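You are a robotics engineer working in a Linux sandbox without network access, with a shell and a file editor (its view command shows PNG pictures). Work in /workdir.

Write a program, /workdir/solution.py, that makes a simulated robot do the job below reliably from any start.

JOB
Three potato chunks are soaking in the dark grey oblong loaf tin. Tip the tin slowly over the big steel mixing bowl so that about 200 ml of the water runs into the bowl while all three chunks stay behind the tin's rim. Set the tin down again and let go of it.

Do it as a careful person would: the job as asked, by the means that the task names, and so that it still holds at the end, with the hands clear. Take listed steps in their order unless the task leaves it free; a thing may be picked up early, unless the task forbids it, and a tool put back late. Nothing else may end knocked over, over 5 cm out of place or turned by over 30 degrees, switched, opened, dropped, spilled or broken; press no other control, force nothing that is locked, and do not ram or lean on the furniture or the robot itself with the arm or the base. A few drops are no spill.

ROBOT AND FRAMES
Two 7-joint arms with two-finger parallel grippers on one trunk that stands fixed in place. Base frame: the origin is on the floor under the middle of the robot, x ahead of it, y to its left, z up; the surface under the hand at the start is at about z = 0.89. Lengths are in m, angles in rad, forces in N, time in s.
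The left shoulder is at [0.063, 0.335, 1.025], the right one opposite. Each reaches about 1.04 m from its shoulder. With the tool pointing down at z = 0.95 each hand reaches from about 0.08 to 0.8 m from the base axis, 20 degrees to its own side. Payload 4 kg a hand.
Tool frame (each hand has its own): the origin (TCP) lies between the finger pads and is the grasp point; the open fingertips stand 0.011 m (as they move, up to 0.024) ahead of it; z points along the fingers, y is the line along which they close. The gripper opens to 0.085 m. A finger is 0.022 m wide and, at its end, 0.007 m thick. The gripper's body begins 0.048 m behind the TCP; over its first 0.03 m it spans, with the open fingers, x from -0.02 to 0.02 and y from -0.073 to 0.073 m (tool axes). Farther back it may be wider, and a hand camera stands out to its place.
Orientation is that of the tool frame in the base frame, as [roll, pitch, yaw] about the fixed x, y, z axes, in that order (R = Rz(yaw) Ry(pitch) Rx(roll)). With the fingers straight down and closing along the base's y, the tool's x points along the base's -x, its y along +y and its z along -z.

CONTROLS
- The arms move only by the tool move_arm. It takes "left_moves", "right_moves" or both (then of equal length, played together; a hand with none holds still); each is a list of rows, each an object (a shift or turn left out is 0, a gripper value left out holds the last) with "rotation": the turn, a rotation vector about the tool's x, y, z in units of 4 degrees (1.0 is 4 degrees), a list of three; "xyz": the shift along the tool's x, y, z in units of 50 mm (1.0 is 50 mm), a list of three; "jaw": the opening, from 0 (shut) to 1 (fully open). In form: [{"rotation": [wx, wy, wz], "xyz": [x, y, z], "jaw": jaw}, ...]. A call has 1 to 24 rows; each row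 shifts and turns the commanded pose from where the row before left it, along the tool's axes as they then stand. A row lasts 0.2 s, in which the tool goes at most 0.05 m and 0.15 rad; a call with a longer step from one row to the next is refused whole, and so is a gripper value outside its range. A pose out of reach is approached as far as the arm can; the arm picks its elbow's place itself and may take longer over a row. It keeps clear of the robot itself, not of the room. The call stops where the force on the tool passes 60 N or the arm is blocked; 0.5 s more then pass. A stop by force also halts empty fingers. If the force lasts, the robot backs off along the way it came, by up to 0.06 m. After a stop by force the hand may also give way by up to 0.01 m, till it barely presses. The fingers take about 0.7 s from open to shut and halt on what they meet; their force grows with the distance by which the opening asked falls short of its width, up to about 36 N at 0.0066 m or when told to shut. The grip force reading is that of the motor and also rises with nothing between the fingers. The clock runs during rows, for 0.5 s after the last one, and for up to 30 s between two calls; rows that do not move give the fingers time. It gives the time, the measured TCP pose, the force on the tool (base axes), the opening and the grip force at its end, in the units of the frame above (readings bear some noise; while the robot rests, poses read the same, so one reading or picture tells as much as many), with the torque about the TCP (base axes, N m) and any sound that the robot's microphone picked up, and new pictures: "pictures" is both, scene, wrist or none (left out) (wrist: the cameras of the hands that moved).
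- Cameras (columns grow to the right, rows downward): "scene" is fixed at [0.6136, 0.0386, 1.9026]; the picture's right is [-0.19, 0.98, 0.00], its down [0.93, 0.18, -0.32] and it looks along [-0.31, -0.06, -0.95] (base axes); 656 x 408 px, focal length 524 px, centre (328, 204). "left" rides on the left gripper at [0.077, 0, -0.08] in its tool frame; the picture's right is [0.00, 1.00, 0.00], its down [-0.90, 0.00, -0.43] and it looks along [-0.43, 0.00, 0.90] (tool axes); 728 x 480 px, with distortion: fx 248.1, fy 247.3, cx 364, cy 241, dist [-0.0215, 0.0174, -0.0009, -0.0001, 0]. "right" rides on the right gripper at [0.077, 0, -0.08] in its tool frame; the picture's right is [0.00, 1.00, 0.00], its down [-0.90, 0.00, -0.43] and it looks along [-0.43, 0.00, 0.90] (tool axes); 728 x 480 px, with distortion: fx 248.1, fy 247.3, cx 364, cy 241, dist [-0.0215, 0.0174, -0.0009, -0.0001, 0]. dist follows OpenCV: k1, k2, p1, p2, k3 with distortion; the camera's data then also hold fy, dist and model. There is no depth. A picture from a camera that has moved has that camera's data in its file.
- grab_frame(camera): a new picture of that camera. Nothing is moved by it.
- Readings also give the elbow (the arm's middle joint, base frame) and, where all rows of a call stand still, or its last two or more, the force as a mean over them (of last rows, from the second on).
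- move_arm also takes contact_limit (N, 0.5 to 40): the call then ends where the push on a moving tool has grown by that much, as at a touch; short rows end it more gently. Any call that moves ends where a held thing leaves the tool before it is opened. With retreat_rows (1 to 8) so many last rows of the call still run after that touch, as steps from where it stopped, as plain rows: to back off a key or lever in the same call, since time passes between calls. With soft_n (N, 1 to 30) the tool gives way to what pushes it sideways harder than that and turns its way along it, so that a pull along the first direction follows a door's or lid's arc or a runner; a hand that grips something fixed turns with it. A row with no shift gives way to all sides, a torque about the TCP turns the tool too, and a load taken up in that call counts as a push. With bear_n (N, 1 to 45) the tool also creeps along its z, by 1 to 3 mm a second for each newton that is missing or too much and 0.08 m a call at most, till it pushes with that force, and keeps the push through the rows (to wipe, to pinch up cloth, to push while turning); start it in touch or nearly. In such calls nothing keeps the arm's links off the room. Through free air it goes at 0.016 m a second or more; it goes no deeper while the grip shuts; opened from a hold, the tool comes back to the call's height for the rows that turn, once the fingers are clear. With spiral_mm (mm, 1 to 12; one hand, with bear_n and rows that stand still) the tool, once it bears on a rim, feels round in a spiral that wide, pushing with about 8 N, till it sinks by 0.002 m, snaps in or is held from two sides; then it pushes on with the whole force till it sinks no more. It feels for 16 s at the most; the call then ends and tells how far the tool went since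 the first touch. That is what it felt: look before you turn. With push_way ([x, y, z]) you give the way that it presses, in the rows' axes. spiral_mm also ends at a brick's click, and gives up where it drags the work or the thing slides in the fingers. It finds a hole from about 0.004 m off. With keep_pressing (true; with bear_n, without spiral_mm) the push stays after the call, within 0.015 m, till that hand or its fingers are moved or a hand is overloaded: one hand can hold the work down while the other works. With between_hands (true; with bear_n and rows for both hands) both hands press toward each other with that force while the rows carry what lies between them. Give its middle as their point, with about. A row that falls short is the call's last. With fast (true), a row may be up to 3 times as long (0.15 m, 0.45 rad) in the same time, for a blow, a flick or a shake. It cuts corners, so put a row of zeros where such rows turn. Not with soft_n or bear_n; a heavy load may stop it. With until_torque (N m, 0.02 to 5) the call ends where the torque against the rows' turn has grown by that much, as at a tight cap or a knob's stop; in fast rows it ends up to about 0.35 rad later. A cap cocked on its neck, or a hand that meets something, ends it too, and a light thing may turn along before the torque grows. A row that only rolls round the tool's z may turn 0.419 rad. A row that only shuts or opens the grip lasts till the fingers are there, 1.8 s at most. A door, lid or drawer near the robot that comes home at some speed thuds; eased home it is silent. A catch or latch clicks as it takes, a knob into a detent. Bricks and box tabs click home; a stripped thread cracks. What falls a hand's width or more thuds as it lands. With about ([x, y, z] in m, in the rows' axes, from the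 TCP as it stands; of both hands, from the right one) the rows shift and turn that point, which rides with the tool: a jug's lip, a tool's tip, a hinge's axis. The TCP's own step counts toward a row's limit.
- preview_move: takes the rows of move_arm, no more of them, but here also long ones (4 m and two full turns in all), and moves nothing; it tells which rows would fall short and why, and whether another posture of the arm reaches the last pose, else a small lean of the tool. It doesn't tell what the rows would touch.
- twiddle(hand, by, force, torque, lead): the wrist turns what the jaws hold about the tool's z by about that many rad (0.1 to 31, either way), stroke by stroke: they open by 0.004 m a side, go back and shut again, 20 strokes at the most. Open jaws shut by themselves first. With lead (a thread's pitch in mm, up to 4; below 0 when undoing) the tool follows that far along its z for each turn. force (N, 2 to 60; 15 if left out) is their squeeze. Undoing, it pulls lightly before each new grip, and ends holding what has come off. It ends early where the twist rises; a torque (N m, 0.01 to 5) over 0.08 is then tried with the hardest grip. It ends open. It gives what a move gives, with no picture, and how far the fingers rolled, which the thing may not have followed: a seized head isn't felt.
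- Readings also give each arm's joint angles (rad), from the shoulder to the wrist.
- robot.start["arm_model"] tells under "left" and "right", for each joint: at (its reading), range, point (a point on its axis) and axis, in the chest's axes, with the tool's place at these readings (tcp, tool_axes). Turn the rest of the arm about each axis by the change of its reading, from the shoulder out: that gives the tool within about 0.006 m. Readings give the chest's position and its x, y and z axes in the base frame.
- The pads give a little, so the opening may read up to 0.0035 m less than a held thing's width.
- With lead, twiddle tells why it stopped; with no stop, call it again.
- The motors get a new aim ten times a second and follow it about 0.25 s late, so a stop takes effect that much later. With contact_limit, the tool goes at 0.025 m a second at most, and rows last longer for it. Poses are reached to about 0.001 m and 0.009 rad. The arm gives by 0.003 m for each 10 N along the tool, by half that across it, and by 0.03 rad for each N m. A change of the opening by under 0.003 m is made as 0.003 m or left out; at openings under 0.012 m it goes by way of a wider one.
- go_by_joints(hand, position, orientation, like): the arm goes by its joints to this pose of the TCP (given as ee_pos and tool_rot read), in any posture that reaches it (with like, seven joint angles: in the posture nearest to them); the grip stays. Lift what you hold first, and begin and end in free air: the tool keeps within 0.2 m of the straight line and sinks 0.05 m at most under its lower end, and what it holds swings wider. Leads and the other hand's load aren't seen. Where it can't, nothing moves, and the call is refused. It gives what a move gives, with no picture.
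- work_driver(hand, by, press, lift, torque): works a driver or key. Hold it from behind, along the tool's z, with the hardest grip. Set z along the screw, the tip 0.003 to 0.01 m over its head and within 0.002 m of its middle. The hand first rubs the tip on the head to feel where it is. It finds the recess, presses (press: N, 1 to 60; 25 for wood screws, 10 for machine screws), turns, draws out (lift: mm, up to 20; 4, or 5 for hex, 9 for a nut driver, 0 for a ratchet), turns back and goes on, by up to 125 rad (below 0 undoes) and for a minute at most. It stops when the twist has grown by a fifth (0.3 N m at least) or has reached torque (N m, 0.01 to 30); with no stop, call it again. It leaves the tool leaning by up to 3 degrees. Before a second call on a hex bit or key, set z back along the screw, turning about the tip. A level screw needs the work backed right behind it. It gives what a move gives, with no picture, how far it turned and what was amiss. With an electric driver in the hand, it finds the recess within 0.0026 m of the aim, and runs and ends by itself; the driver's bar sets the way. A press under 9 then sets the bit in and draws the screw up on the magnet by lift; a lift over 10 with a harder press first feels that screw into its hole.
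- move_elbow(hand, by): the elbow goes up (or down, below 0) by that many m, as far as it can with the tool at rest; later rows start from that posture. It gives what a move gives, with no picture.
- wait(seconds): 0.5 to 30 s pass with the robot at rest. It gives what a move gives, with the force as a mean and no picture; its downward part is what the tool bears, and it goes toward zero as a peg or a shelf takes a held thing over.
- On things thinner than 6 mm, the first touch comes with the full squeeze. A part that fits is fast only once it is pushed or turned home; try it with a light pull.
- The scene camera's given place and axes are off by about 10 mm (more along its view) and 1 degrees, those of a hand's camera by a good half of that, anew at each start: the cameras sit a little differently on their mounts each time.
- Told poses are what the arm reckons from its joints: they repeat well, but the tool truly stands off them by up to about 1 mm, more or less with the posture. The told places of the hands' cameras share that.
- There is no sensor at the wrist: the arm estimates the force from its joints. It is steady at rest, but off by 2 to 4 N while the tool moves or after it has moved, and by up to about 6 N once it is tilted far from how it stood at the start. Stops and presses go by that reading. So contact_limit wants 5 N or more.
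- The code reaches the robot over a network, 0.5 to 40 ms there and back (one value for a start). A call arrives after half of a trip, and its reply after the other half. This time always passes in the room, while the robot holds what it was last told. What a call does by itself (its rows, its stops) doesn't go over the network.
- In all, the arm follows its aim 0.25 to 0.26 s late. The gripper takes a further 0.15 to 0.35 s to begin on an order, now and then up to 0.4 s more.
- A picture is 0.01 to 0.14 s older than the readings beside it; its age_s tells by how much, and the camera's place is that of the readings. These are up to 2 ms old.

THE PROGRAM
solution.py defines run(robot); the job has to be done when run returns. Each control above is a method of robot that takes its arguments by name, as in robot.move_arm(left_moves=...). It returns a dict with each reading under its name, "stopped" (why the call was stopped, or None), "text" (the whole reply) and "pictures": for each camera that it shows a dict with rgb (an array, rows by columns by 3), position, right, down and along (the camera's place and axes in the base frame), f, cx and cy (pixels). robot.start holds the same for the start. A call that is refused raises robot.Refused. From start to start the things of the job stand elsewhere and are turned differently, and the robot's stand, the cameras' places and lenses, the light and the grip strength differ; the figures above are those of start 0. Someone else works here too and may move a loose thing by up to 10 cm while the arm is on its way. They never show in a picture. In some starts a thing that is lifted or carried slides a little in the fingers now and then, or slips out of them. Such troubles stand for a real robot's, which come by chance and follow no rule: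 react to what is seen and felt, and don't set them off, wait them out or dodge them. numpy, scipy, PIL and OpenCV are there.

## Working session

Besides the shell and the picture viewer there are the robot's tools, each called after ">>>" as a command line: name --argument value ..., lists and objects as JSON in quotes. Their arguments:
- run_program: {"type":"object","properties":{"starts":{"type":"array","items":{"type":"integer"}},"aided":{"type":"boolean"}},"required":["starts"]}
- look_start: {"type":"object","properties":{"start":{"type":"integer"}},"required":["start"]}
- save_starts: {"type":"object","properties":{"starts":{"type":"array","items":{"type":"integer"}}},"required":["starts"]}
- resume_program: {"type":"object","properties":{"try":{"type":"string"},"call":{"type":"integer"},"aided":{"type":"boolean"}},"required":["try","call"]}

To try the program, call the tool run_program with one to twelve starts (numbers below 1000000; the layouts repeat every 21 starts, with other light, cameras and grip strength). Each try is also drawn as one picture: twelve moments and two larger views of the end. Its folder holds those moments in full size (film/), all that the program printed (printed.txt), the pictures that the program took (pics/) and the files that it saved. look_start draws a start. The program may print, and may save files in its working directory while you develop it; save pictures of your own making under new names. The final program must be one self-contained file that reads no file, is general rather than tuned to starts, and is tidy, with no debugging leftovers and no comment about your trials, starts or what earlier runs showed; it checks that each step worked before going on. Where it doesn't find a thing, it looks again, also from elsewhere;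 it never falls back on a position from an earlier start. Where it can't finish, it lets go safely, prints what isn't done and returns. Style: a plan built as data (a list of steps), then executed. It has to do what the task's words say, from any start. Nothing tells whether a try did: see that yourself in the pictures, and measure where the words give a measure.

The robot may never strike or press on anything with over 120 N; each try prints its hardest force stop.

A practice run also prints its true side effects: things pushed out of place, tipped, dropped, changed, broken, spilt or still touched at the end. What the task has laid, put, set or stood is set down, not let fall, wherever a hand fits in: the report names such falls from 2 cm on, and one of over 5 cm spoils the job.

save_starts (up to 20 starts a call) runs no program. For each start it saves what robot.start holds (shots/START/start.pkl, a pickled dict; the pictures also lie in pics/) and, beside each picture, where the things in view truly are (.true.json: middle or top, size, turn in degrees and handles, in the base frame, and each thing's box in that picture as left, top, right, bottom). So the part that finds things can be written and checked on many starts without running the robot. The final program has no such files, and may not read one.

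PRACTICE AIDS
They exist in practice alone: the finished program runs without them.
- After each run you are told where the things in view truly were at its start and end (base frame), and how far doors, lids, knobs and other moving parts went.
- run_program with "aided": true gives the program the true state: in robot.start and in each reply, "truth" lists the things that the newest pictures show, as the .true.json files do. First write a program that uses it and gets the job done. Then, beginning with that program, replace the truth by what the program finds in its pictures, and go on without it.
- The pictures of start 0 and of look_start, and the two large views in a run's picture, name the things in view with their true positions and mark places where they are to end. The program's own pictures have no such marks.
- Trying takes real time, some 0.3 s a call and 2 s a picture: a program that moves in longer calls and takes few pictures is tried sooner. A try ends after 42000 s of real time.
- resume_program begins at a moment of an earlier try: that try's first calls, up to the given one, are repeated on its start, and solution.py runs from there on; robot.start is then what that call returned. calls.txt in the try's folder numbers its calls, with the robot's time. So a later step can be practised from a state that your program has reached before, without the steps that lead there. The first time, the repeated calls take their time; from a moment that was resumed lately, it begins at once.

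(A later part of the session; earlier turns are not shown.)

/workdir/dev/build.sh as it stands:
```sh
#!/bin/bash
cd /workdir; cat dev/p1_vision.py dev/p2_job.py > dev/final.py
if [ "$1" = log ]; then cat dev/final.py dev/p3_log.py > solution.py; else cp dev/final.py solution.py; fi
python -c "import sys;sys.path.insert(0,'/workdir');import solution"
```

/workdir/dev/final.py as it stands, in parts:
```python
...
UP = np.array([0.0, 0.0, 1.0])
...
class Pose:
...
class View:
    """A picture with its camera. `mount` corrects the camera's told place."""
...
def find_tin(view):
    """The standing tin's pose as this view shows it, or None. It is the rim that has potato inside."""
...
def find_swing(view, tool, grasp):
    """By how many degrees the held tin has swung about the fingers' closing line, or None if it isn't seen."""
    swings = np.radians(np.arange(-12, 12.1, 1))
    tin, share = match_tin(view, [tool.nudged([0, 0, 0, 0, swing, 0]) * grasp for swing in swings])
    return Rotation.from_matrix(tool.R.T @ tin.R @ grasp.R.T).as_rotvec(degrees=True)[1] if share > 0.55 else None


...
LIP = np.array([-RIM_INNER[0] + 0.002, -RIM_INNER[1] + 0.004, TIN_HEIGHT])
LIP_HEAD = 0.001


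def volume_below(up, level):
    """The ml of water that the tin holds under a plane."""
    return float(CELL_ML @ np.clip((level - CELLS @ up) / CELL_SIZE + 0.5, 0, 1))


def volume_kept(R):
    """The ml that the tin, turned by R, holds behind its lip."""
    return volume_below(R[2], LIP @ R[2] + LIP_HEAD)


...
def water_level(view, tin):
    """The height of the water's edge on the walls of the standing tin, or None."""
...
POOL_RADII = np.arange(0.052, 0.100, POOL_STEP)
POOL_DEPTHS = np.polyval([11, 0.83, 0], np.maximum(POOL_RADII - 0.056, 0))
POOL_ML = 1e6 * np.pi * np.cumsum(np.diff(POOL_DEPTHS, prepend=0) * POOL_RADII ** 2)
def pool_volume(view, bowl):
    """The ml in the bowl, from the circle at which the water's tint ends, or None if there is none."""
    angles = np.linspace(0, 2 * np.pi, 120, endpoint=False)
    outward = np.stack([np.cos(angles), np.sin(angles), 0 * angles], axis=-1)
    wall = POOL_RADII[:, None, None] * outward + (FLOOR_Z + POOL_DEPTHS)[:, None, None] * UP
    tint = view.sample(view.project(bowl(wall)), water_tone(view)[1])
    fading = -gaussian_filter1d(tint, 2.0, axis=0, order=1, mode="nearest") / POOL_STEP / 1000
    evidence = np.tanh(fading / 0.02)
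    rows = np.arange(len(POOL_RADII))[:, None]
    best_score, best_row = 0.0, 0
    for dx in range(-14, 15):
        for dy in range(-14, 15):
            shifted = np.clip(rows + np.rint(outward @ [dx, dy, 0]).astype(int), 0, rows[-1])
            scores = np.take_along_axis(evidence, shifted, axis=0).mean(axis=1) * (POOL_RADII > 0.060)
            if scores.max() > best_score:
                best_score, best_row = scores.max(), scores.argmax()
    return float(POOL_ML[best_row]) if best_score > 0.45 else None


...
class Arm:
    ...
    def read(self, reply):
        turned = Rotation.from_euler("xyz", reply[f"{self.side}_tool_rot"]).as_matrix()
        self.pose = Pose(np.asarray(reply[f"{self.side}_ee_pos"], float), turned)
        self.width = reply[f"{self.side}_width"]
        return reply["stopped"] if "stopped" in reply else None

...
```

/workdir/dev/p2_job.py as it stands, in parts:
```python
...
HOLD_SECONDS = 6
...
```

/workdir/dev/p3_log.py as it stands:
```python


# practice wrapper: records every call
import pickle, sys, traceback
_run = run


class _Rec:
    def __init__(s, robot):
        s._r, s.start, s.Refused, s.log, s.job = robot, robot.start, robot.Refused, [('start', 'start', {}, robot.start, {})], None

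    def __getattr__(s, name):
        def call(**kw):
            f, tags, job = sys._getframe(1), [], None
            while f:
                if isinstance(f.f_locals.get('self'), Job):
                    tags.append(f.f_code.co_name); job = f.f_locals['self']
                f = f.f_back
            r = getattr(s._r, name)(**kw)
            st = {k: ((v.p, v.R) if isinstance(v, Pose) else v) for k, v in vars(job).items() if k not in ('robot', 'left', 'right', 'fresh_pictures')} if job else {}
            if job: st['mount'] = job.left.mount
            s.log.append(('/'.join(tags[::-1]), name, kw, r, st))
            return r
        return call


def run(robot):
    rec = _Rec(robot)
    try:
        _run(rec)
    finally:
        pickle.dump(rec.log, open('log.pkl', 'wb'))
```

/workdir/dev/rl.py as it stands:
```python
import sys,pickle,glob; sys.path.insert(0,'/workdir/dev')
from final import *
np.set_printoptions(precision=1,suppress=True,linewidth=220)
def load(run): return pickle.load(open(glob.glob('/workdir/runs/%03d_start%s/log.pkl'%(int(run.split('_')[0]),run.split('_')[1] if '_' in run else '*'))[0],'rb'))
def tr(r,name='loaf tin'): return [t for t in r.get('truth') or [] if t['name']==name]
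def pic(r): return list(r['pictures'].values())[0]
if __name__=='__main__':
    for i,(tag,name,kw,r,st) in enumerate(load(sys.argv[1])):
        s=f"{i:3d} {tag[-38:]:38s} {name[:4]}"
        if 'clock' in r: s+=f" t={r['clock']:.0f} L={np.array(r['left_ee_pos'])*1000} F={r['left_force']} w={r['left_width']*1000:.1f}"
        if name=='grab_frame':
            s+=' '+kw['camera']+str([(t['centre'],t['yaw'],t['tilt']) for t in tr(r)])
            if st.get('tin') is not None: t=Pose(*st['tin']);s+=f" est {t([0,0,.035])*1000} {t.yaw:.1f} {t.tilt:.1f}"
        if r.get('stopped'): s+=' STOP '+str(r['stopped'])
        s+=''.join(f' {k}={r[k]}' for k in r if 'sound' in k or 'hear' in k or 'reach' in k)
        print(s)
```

View /workdir/dev/m.png

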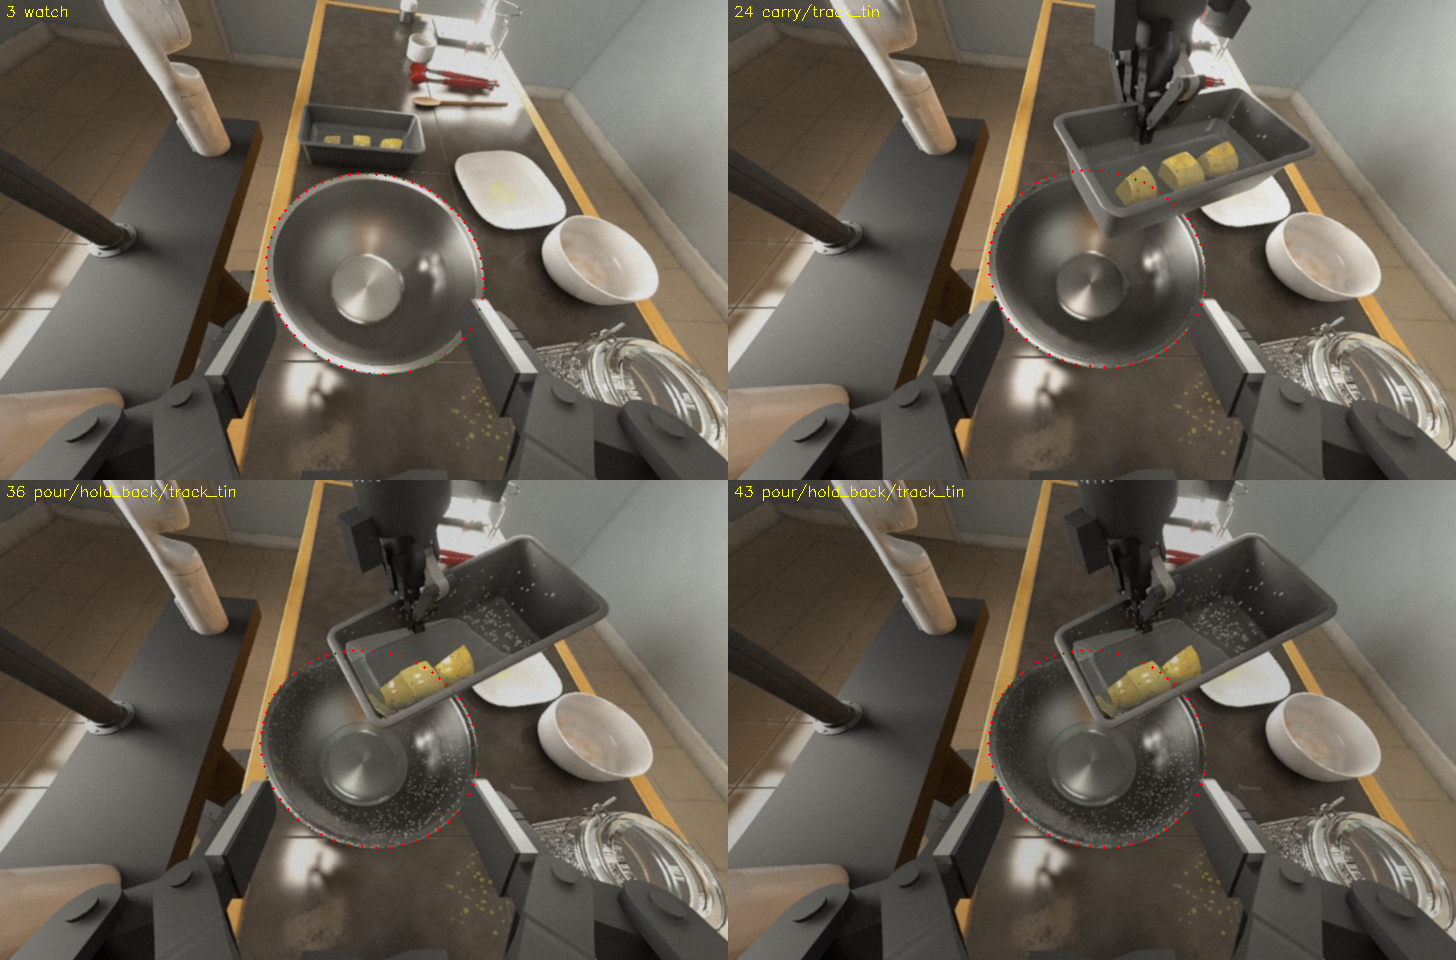

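```bash
cd /workdir/dev; cat > w4.py <<'E'
from rl import *
from multiprocessing import Pool
def one(run):
    L=load(run);out=[];pair=[]
    for i,(tag,name,kw,r,st) in enumerate(L):
        if name=='grab_frame' and 'inspect_tin' in tag:
            v=View(pic(r),st['mount']);t=find_tin(v);h=t and water_level(v,t)
            out.append(f"#{i} lvl {h*1000:.1f}={volume_below(UP,h):.0f}" if h else f'#{i} none')
        if name=='grab_frame' and kw['camera']=='right' and ('hold_back' in tag or 'watch' in tag or 'set_down' in tag) and st.get('bowl') and st['poured']:
            ml=pool_volume(View(pic(r)),Pose(*st['bowl']))
            out.append(f"[{i} {tag.split('/')[0][:4]} r{POOL_RADII[np.abs(POOL_ML-ml).argmin()]*1000:.1f}={ml:.0f} p{st['poured']:.0f}]" if ml else f'[{i} none]')
        if name=='wait' and kw['seconds']==HOLD_SECONDS:
            t=Pose(*st['tin']);out.append(f"<tilt {st['tilt']:.1f} kept {volume_kept(t.R):.0f} W{st['water']:.0f}>")
    return run+' '+' '.join(out)
if __name__=='__main__':
    with Pool(2) as P:
        for s in P.map(one,sys.argv[1:]): print(s,'\n')
E
time python w4.py 11_1 11_5 11_8 11_9 11_10
```

```text
11_1 #6 lvl 32.6=545 #9 lvl 32.5=543 #67 lvl 32.5=543 #70 lvl 32.7=546 <tilt 24.5 kept 349 W544> [100 pour r70.8=189 p144] [109 put_ r70.8=189 p144] [118 watc r70.8=189 p144] #121 lvl 23.9=379 #124 lvl 23.6=374 [136 carr r70.5=184 p167] [146 pour r70.8=189 p167] [156 put_ r70.5=184 p167] [165 watc r70.5=184 p167] #168 lvl 23.7=375 #171 lvl 23.6=373 [183 carr r70.8=189 p170] [192 pour r70.8=189 p170] [201 put_ r70.8=189 p170] [210 watc r70.8=189 p170] #213 lvl 23.6=375 #216 lvl 23.8=378 [228 carr r70.5=184 p168] [237 pour r70.8=189 p168] [246 put_ r70.5=184 p168] [255 watc r70.5=184 p168] #258 lvl 23.6=374 #261 lvl 23.8=377 [273 carr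 r70.8=189 p169] [288 none] [303 none] [318 none] [321 carr r68.8=154 p169] [337 none] [343 none] [347 none] [354 none] [358 none] 

11_5 #6 lvl 34.4=579 #9 lvl 34.4=580 <tilt 23.0 kept 392 W579> [36 pour r70.8=189 p144] <tilt 23.1 kept 392 W579> [43 pour r71.3=198 p200] [51 set_ r71.3=198 p198] #59 lvl 25.6=412 #62 lvl 25.9=417 [74 carr r71.0=193 p165] [87 none] [102 carr r70.8=189 p165] [115 none] [131 none] [135 none] [142 none] [146 none] [153 none] [157 none] 

11_8 #6 lvl 33.6=563 #9 lvl 33.4=560 <tilt 23.7 kept 363 W562> [53 pour r70.5=184 p144] [61 put_ r70.5=184 p144] [69 watc r70.5=184 p144] #72 lvl 24.7=395 #75 lvl 24.8=397 [87 carr r70.5=184 p166] [95 carr r70.2=180 p166] [103 pour r70.5=184 p166] [111 put_ r70.2=180 p166] [119 watc r70.5=184 p166] #122 lvl 24.7=394 #125 lvl 24.8=396 [137 carr r70.5=184 p166] [145 pour r70.5=184 p166] [153 put_ r70.5=184 p166] [161 watc r70.5=184 p166] #164 lvl 24.7=394 #167 lvl 24.4=389 [179 carr r70.5=184 p170] [187 pour r70.5=184 p170] [195 put_ r70.5=184 p170] [203 watc r70.5=184 p170] #206 lvl 24.6=392 #209 lvl 24.9=397 [221 carr r70.2=180 p167] [229 pour r70.5=184 p167] [237 put_ r70.5=184 p167] [245 watc r70.5=184 p167] #248 lvl 24.7=394 #251 lvl 24.7=394 [263 carr r70.2=180 p168] [271 carr r70.5=184 p168] [279 carr r70.2=180 p168] [287 carr r70.5=184 p168] [296 put_ r70.5=184 p168] 

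11_9 #6 lvl 32.2=537 #9 lvl 32.2=536 #30 lvl 31.9=532 #33 lvl 32.1=535 <tilt 25.0 kept 343 W533> [63 none] [72 put_ r70.2=180 p144] [81 watc r70.5=184 p144] #84 lvl 22.9=361 #87 lvl 23.2=366 [99 carr r70.2=180 p170] [111 carr r70.2=180 p170] [121 none] [130 put_ r70.2=180 p170] [138 watc r70.2=180 p170] #141 lvl 23.2=367 #144 lvl 23.3=369 [156 carr r70.2=180 p165] [167 carr r70.2=180 p165] [177 none] [186 put_ r70.2=180 p165] [194 watc r70.2=180 p165] #197 lvl 23.0=363 #200 lvl 23.6=373 [212 carr r70.2=180 p165] [222 none] [231 put_ r70.2=180 p165] [239 watc r70.2=180 p165] #242 lvl 23.0=364 #245 lvl 23.4=370 [257 carr r70.2=180 p166] [267 none] [276 put_ r70.2=180 p166] [285 watc r70.2=180 p166] #288 lvl 23.0=363 #291 lvl 23.1=365 [303 carr r70.2=180 p169] [317 none] [328 put_ r70.5=184 p169] [332 put_ r70.2=180 p169] [339 put_ r70.5=184 p169] [343 put_ r70.2=180 p169] [351 put_ r70.2=180 p169] [355 put_ r70.2=180 p169] 

11_10 #6 lvl 36.4=619 #9 lvl 35.9=609 <tilt 21.7 kept 422 W614> [36 pour r71.0=193 p144] [43 put_ r71.0=193 p144] [51 watc r71.0=193 p144] #54 lvl 27.0=438 #57 lvl 27.3=443 [69 carr r71.0=193 p173] [77 pour r71.0=193 p173] [85 put_ r71.0=193 p173] [93 watc r71.0=193 p173] #96 lvl 27.5=446 #99 lvl 27.5=447 [111 carr r71.0=193 p167] [119 pour r71.0=193 p167] [126 put_ r71.0=193 p167] [134 watc r71.0=193 p167] #137 lvl 27.3=443 #140 lvl 27.4=446 [152 carr r71.0=193 p170] [160 pour r71.3=198 p170] [168 put_ r71.0=193 p170] [176 watc r71.0=193 p170] #179 lvl 27.1=440 #182 lvl 27.3=443 [194 carr r71.0=193 p173] [202 pour r71.0=193 p173] [210 put_ r71.0=193 p173] [218 watc r71.0=193 p173] #221 lvl 27.1=440 #224 lvl 27.3=442 [236 carr r71.0=193 p173] [244 pour r71.0=193 p173] <tilt 23.4 kept 371 W614> [251 pour r74.5=263 p200] [259 put_ r74.3=258 p200] [267 watc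 r74.3=258 p200] #270 lvl 24.8=396 #273 lvl 24.2=385 [285 carr r74.3=258 p223] [293 pour r74.3=258 p223] [301 put_ r74.3=258 p223] 

real	1m26.944s
user	2m34.749s
sys	0m4.955s
```

```bash
cd /workdir/dev
python - <<'E'
import re
s=open('p1_vision.py').read()
s=s.replace("LIP_HEAD = 0.001\n","").replace("LIP @ R[2] + LIP_HEAD)","LIP @ R[2])")
s=s.replace("np.polyval([11, 0.83, 0]","np.polyval([6, 0.79, 0]")
open('p1_vision.py','w').write(s)
E
./build.sh log
cat > w5.py <<'E'
from rl import *
from multiprocessing import Pool
import final,inspect
src=inspect.getsource(pool_volume).replace("return float(POOL_ML[best_row]) if best_score > 0.45 else None","return best_score,POOL_RADII[best_row],POOL_ML[best_row]")
exec(src)
def one(run):
    L=load(run);out=[]
    for i,(tag,name,kw,r,st) in enumerate(L):
        if name=='grab_frame' and kw['camera']=='right' and ('hold_back' in tag or (tag=='carry/watch' and i<130)) and st.get('bowl'):
            s,rad,ml=pool_volume(View(pic(r)),Pose(*st['bowl']))
            out.append(f"[{i}{tag[0]} s{s:.2f} r{rad*1000:.1f}={ml:.0f} p{st['poured']:.0f}]")
    return run+' '+' '.join(out)
if __name__=='__main__':
    with Pool(2) as P:
        for s in P.map(one,sys.argv[1:]): print(s,'\n')
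E
time python w5.py 11_1 11_3 11_5 11_8 11_9 11_10
```

```text
11_1 [21c s0.29 r61.0=44 p0] [34p s0.25 r61.5=49 p0] [82c s0.30 r61.3=47 p0] [91p s0.26 r61.3=47 p0] [100p s0.53 r70.8=166 p144] [146p s0.51 r71.0=170 p167] [192p s0.54 r71.0=170 p170] [237p s0.55 r71.0=170 p168] 

11_3 [21c s0.30 r60.0=35 p0] [35p s0.23 r60.0=35 p0] [69c s0.29 r60.0=35 p0] [78c s0.32 r60.0=35 p0] [86c s0.30 r60.0=35 p0] [94p s0.21 r60.0=35 p0] [128c s0.29 r60.0=35 p0] [164p s0.23 r60.0=35 p0] [206p s0.22 r60.0=35 p0] 

11_5 [21c s0.31 r60.0=35 p0] [28p s0.27 r60.0=35 p0] [36p s0.56 r70.8=166 p144] [43p s0.55 r71.5=178 p200] [74c s0.63 r71.3=174 p165] [87c s0.21 r62.8=63 p165] [102c s0.62 r70.8=166 p165] [115c s0.33 r72.8=198 p165] 

11_8 [21c s0.23 r62.0=55 p0] [29c s0.21 r62.0=55 p0] [37c s0.22 r61.5=49 p0] [45p s0.17 r60.0=35 p0] [53p s0.57 r70.8=166 p144] [87c s0.65 r70.5=162 p166] [95c s0.63 r70.5=162 p166] [103p s0.57 r70.8=166 p166] [145p s0.58 r70.8=166 p166] [187p s0.58 r70.5=162 p170] [229p s0.58 r70.8=166 p167] 

11_9 [45c s0.18 r61.0=44 p0] [54p s0.13 r60.5=39 p0] [63p s0.41 r70.5=162 p144] [99c s0.57 r70.2=159 p170] [111c s0.55 r70.5=162 p170] [121p s0.44 r70.5=162 p170] [177p s0.40 r70.5=162 p165] [222p s0.39 r70.5=162 p165] [267p s0.42 r70.5=162 p166] [317p s0.42 r71.3=174 p169] 

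11_10 [21c s0.21 r60.0=35 p0] [28p s0.16 r60.5=39 p0] [36p s0.54 r71.3=174 p144] [69c s0.65 r71.3=174 p173] [77p s0.57 r71.3=174 p173] [111c s0.66 r71.0=170 p167] [119p s0.58 r71.3=174 p167] [160p s0.57 r71.5=178 p170] [202p s0.57 r71.3=174 p173] [244p s0.54 r71.3=174 p173] [251p s0.58 r74.8=232 p200] [293p s0.54 r74.8=232 p223] 

real	0m5.340s
user	0m8.607s
sys	0m0.668s
```

```bash
cd /workdir/dev; python rl.py 11_3 | tail -22 | cut -c1-230; cat ../runs/011_start3/printed.txt | tail -12; python - <<'E'
from rl import *
L=load('11_3')
for i in range(len(L)-16,len(L)):
    t=L[i][3].get('text','')
    if 'short' in t or 'reach' in t: print(i,[x for x in t.split('\n') if 'short' in x or 'reach' in x or 'joint angles' in x])
E
```

```text
233 grip                                   move t=490 L=[400.3 274.2 926.4] F=[-1.3, -0.9, 1.4] w=25.5
234 grip/tin_stayed                        grab right[([0.421, 0.22, 0.925], -179.0, 0)] est [421.  220.5 925. ] 0.9 0.0
235 grip                                   move t=491 L=[400.3 273.7 926.4] F=[-1.5, -2.5, 1.1] w=6.4
236 lift/bring_to/bring                    move t=492 L=[399.9 274.3 946.6] F=[-3.0, -1.4, -4.8] w=9.6
237 lift/bring_to/bring                    move t=496 L=[ 400.8  273.8 1068.3] F=[-1.4, -1.2, 0.8] w=0.0 STOP stopped in row 15 (left hand): the held thing left the tool; the commanded pose is now the measured one
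238 lift/bring_to/bring/feel_tin/let_go    move t=497 L=[ 400.9  273.8 1068.4] F=[-1.2, -1.2, 0.9] w=26.1
239 lift/bring_to/bring/feel_tin/let_go    move t=498 L=[ 400.5  292.7 1146. ] F=[0.4, -1.6, 0.5] w=26.1
240 find/survey_views/clear_hand           move t=499 L=[ 400.   292.6 1150.4] F=[-1.1, -2.5, 0.6] w=26.1
241 find/survey_views                      move t=504 L=[ 450.1  212.4 1249. ] F=[-2.3, -3.0, 0.2] w=85.3
242 find/survey_views                      wait t=505 L=[ 450.1  212.4 1249.1] F=[-2.3, -3.1, 0.1] w=85.3
243 find/survey_views                      grab left[([0.418, 0.258, 0.945], -170.0, 76)] est [420.9 221.2 944.9] 1.2 0.3
244 find/survey_views                      grab scene[([0.418, 0.258, 0.945], -170.0, 76)] est [420.9 221.2 944.9] 1.2 0.3
245 find/survey_views/clear_hand           move t=512 L=[ 450.1  212.4 1249.1] F=[-2.4, -3.2, 0.1] w=85.3
246 find/survey_views                      move t=513 L=[ 438.   269.7 1248.1] F=[-1.5, -3.4, 1.8] w=85.3 left hand out of reach, approached as far as the arm can=row 4 (row 4: joint 1, 6 at its end (1 is at the shoulder); short b
247 find/survey_views/clear_hand           move t=514 L=[ 438.2  269.3 1247.8] F=[-1.4, -3.3, 1.8] w=85.3
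248 find/survey_views                      move t=515 L=[ 449.7  212.7 1249.1] F=[-3.1, -1.6, 0.6] w=85.3
249 find/survey_views                      wait t=517 L=[ 449.6  212.8 1249.4] F=[-2.9, -0.9, 1.2] w=85.3
250 find/survey_views                      grab left[([0.418, 0.258, 0.945], -170.0, 76)] est [420.9 221.2 944.9] 1.2 0.3
251 find/survey_views                      grab scene[([0.418, 0.258, 0.945], -170.0, 76)] est [420.9 221.2 944.9] 1.2 0.3
252 find/survey_views/clear_hand           move t=523 L=[ 449.7  212.8 1249.3] F=[-2.8, -1.1, 1.2] w=85.3
253 find/survey_views                      move t=524 L=[ 437.2  270.6 1248. ] F=[-1.1, -1.9, 2.0] w=85.3 left hand out of reach, approached as far as the arm can=row 4 (row 4: joint 1, 6 at its end (1 is at the shoulder); short b
254 clear_hand                             move t=525 L=[ 437.5  270.4 1247.8] F=[-1.0, -1.6, 1.8] w=85.3
The tin has swung by 3 degrees in the fingers.
The tin has swung by 4 degrees in the fingers.
The tin has swung by 4 degrees in the fingers.
The tin has swung by 2 degrees in the fingers.
Step 'pour': the bowl has been moved.
The tin has swung by 3 degrees in the fingers.
Step 'pour': the bowl has been moved.
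The tin has swung by 5 degrees in the fingers.
Step 'lift': the tin slipped out of the fingers.
Step 'find': the left hand did not get to its place (out of reach).
Step 'find': the left hand did not get to its place (out of reach).
Not done: find the tin and the bowl; get a view into the bowl; measure the water in the tin; grip the tin's wall; lift the tin; carry the tin over the bowl; pour 200 ml into the bowl; tip the tin back; set the tin down; let go of the tin; confirm the amount and the chunks.
246 ['left_joint angles: [-3.06, -0.255, -2.463, 1.168, -0.799, 2.051, 1.897]', 'left hand out of reach, approached as far as the arm can: row 4 (row 4: joint 1, 6 at its end (1 is at the shoulder); short by 0.035 m and 0.0 rad)', 'right_joint angles: [-0.091, 0.145, 0.375, 1.73, -0.927, 1.712, 2.18]']
253 ['left_joint angles: [-3.054, -0.255, -2.461, 1.161, -0.792, 2.054, 1.89]', 'left hand out of reach, approached as far as the arm can: row 4 (row 4: joint 1, 6 at its end (1 is at the shoulder); short by 0.035 m and 0.0 rad)', 'right_joint angles: [-0.091, 0.145, 0.374, 1.73, -0.927, 1.712, 2.18]']
```

```bash
cd /workdir/dev; python - <<'E'
from rl import *
np.set_printoptions(precision=2)
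L=load('11_3');print([(j['range']) for j in L[0][3]['arm_model']['left']['joints']] if 'joints' in L[0][3]['arm_model']['left'] else L[0][3]['arm_model']['left'].keys())
for run in ('11_3','11_8'):
  L=load(run);print(run)
  last=None
  for i,(tag,name,kw,r,st) in enumerate(L[:125]):
    if 'clock' in r and name=='move_arm' and 'left_moves' in kw:
        q=np.array(r['left_joint angles'])
        if last is None or abs(q-last).max()>.35: print(i,tag[:28],q,np.array(r['left_ee_pos']));last=q
  print([np.round(r['left_joint angles'][0],1) for tag,name,kw,r,st in L if tag=='grip' and kw.get('left_moves')==[{'jaw':0.0}]])
E
```

```text
dict_keys(['at', 'range', 'point', 'axis', 'slides', 'tcp', 'tool_axes'])
11_3
4 gauge/inspect_tin [ 0.06  0.2   0.27  1.76 -0.5   1.32  1.94] [0.43 0.26 1.04]
7 gauge/inspect_tin [-0.14 -0.17 -0.52  2.11  0.12  0.76 -0.46] [0.39 0.22 1.04]
11 grip [-0.28  0.17 -0.2   1.85 -0.22  1.15  0.17] [0.41 0.29 1.  ]
22 carry/bring_to/bring [ 0.34  0.37 -0.34  1.28  0.01  1.29 -1.08] [0.48 0.02 1.1 ]
33 pour/hold_back/tip/bring [ 0.62  0.31 -0.26  1.45  0.43  1.15 -1.4 ] [0.48 0.02 1.08]
39 put_back/set_down/bring_to/b [-0.17  0.03 -0.12  1.7  -0.24  1.33  0.09] [0.41 0.27 1.1 ]
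40 put_back/set_down/bring_to/b [-0.16  0.15 -0.12  2.02 -0.29  0.91  0.22] [0.41 0.27 0.97]
52 gauge/inspect_tin [-0.27  0.21 -0.13  1.76 -0.43  1.28  1.85] [0.43 0.26 1.04]
55 gauge/inspect_tin [-0.4  -0.18 -0.73  2.1   0.04  0.75 -0.37] [0.39 0.22 1.04]
59 grip [-0.48  0.18 -0.45  1.85 -0.17  1.15  0.12] [0.41 0.29 1.  ]
70 carry/bring_to/bring [ 0.24  0.41 -0.53  1.27  0.11  1.3  -1.16] [0.48 0.02 1.1 ]
75 carry/bring_to/bring [-0.39  0.05 -0.35  1.68 -0.23  1.35  0.07] [0.41 0.27 1.1 ]
79 carry/bring_to/bring [ 0.27  0.37 -0.53  1.32  0.17  1.25 -1.22] [0.48 0.02 1.1 ]
83 carry/bring_to/bring [-0.4   0.04 -0.37  1.68 -0.23  1.35  0.06] [0.41 0.27 1.1 ]
87 carry/bring_to/bring [ 0.26  0.38 -0.54  1.32  0.18  1.25 -1.23] [0.48 0.02 1.1 ]
98 put_back/set_down/bring_to/b [-0.4   0.05 -0.37  1.68 -0.23  1.35  0.06] [0.41 0.27 1.1 ]
99 put_back/set_down/bring_to/b [-0.43  0.18 -0.44  2.   -0.2   0.92  0.1 ] [0.41 0.27 0.97]
111 gauge/inspect_tin [-0.59  0.24 -0.53  1.75 -0.34  1.24  1.75] [0.43 0.26 1.04]
114 gauge/inspect_tin [-0.89 -0.35 -0.99  2.1  -0.32  0.81  0.03] [0.39 0.22 1.04]
118 grip [-0.93  0.29 -1.03  1.85  0.02  1.12 -0.09] [0.41 0.29 1.  ]
[np.float64(-0.2), np.float64(-0.4), np.float64(-0.8), np.float64(-2.4), np.float64(-2.5)]
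11_8
4 gauge/inspect_tin [ 0.5   0.22  0.81  1.79 -0.59  1.38  2.05] [0.42 0.25 1.04]
7 gauge/inspect_tin [ 0.17 -0.15 -0.29  2.11  0.21  0.79 -0.58] [0.39 0.22 1.04]
11 grip [-0.02  0.16  0.1   1.86 -0.28  1.16  0.23] [0.41 0.29 1.  ]
22 carry/bring_to/bring [ 0.51  0.4   0.    1.22 -0.15  1.34 -0.92] [0.5  0.03 1.1 ]
26 carry/bring_to/bring [ 0.04  0.09  0.1   1.62 -0.25  1.45  0.09] [0.41 0.27 1.1 ]
30 carry/bring_to/bring [ 0.51  0.4  -0.01  1.23 -0.13  1.33 -0.94] [0.5  0.03 1.09]
34 carry/bring_to/bring [ 0.03  0.1   0.08  1.62 -0.24  1.45  0.09] [0.41 0.27 1.1 ]
38 carry/bring_to/bring [ 0.5   0.39 -0.03  1.23 -0.14  1.33 -0.93] [0.5  0.03 1.1 ]
48 pour/tip/bring [ 0.76  0.34  0.04  1.37  0.25  1.17 -1.18] [0.51 0.03 1.09]
56 put_back/level/tip/bring [ 0.49  0.4  -0.03  1.23 -0.14  1.33 -0.93] [0.5  0.03 1.09]
58 put_back/set_down/bring_to/b [ 0.01  0.09  0.07  1.63 -0.24  1.44  0.09] [0.41 0.27 1.1 ]
59 put_back/set_down/bring_to/b [ 0.    0.21  0.06  1.93 -0.29  1.04  0.21] [0.41 0.27 0.97]
70 gauge/inspect_tin [-0.24  0.21 -0.1   1.75 -0.44  1.28  1.86] [0.43 0.26 1.04]
73 gauge/inspect_tin [-0.33 -0.17 -0.68  2.1   0.06  0.76 -0.4 ] [0.39 0.22 1.04]
77 grip [-0.44  0.19 -0.39  1.84 -0.17  1.15  0.12] [0.41 0.29 1.  ]
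88 carry/bring_to/bring [ 0.26  0.43 -0.44  1.22  0.07  1.32 -1.08] [0.5  0.03 1.09]
92 carry/bring_to/bring [-0.38  0.11 -0.37  1.62 -0.2   1.42  0.03] [0.41 0.27 1.1 ]
96 carry/bring_to/bring [ 0.25  0.43 -0.45  1.22  0.07  1.32 -1.07] [0.5  0.03 1.09]
101 pour/hold_back/tip/bring [ 0.5   0.36 -0.35  1.36  0.42  1.21 -1.31] [0.51 0.03 1.09]
106 put_back/level/tip/bring [ 0.26  0.43 -0.43  1.22  0.07  1.32 -1.07] [0.5  0.03 1.1 ]
108 put_back/set_down/bring_to/b [-0.41  0.12 -0.41  1.61 -0.19  1.43  0.04] [0.41 0.27 1.1 ]
109 put_back/set_down/bring_to/b [-0.37  0.24 -0.39  1.92 -0.17  1.01  0.09] [0.41 0.28 0.96]
120 gauge/inspect_tin [-0.66  0.26 -0.63  1.74 -0.31  1.23  1.72] [0.43 0.26 1.04]
123 gauge/inspect_tin [-0.94 -0.35 -1.02  2.09 -0.34  0.81  0.06] [0.4  0.22 1.04]
[np.float64(0.0), np.float64(-0.4), np.float64(-0.8), np.float64(-2.5), np.float64(-2.6), np.float64(-2.6)]
```

```bash
cd /workdir/dev; cat > w6.py <<'E'
from rl import *
from multiprocessing import Pool
def job(a):
    p,hand,g,k=a
    s=find_swing(View(p),hand,g)
    return None if s is None else round(float(s),1)
def items(run):
    L=load(run)
    for i,(tag,name,kw,r,st) in enumerate(L):
        if 'clock' in r: hand=Pose(np.array(r['left_ee_pos']),Rotation.from_euler('xyz',r['left_tool_rot']).as_matrix());w=r['left_width']
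        if name=='grab_frame' and kw['camera']=='right' and 'track_tin' in tag and w<.0066:
            k=tr(r);t=Pose(*st['tin'])
            if k and abs(k[0]['centre'][2]-t([0,0,.035])[2])<.0015: yield pic(r),hand,Pose(*st['grasp']),k
if __name__=='__main__':
    with Pool(2) as P:
        for run in sys.argv[1:]: print(run,P.map(job,list(items(run))))
E
time python w6.py 11_1 11_5 11_8 11_9 11_10; grep -c swung ../runs/011_start{8,10}/printed.txt
```

```text
11_1 [-0.8, -0.1, -1.5, -0.7, -1.2, -0.5, 0.0]
11_5 [0.2, 0.5, 0.5, 0.5, 0.2]
11_8 [-0.1, -0.0, -0.1, 0.0, -0.4, -0.3, -0.0, -0.1, -0.3, -0.2, -0.0, -0.2, -0.2, -0.1, -0.2, -0.2, -0.1, -0.1, -0.2, 0.0, 0.0, 0.0, -0.0, -0.3]
11_9 [0.1, 0.4, 0.4, 0.3]
11_10 [-0.1, 0.3, 0.0, 0.1, -0.2, 0.1, -0.1, -0.1, 0.1, 0.0, -0.1, 0.1, -0.3, -0.1, 0.2, -0.1, -0.0, 0.2, 0.2, -0.2, -0.1, 0.1, -0.2]
../runs/011_start8/printed.txt:0
../runs/011_start10/printed.txt:0
real	0m12.352s
user	0m22.531s
sys	0m0.286s
```

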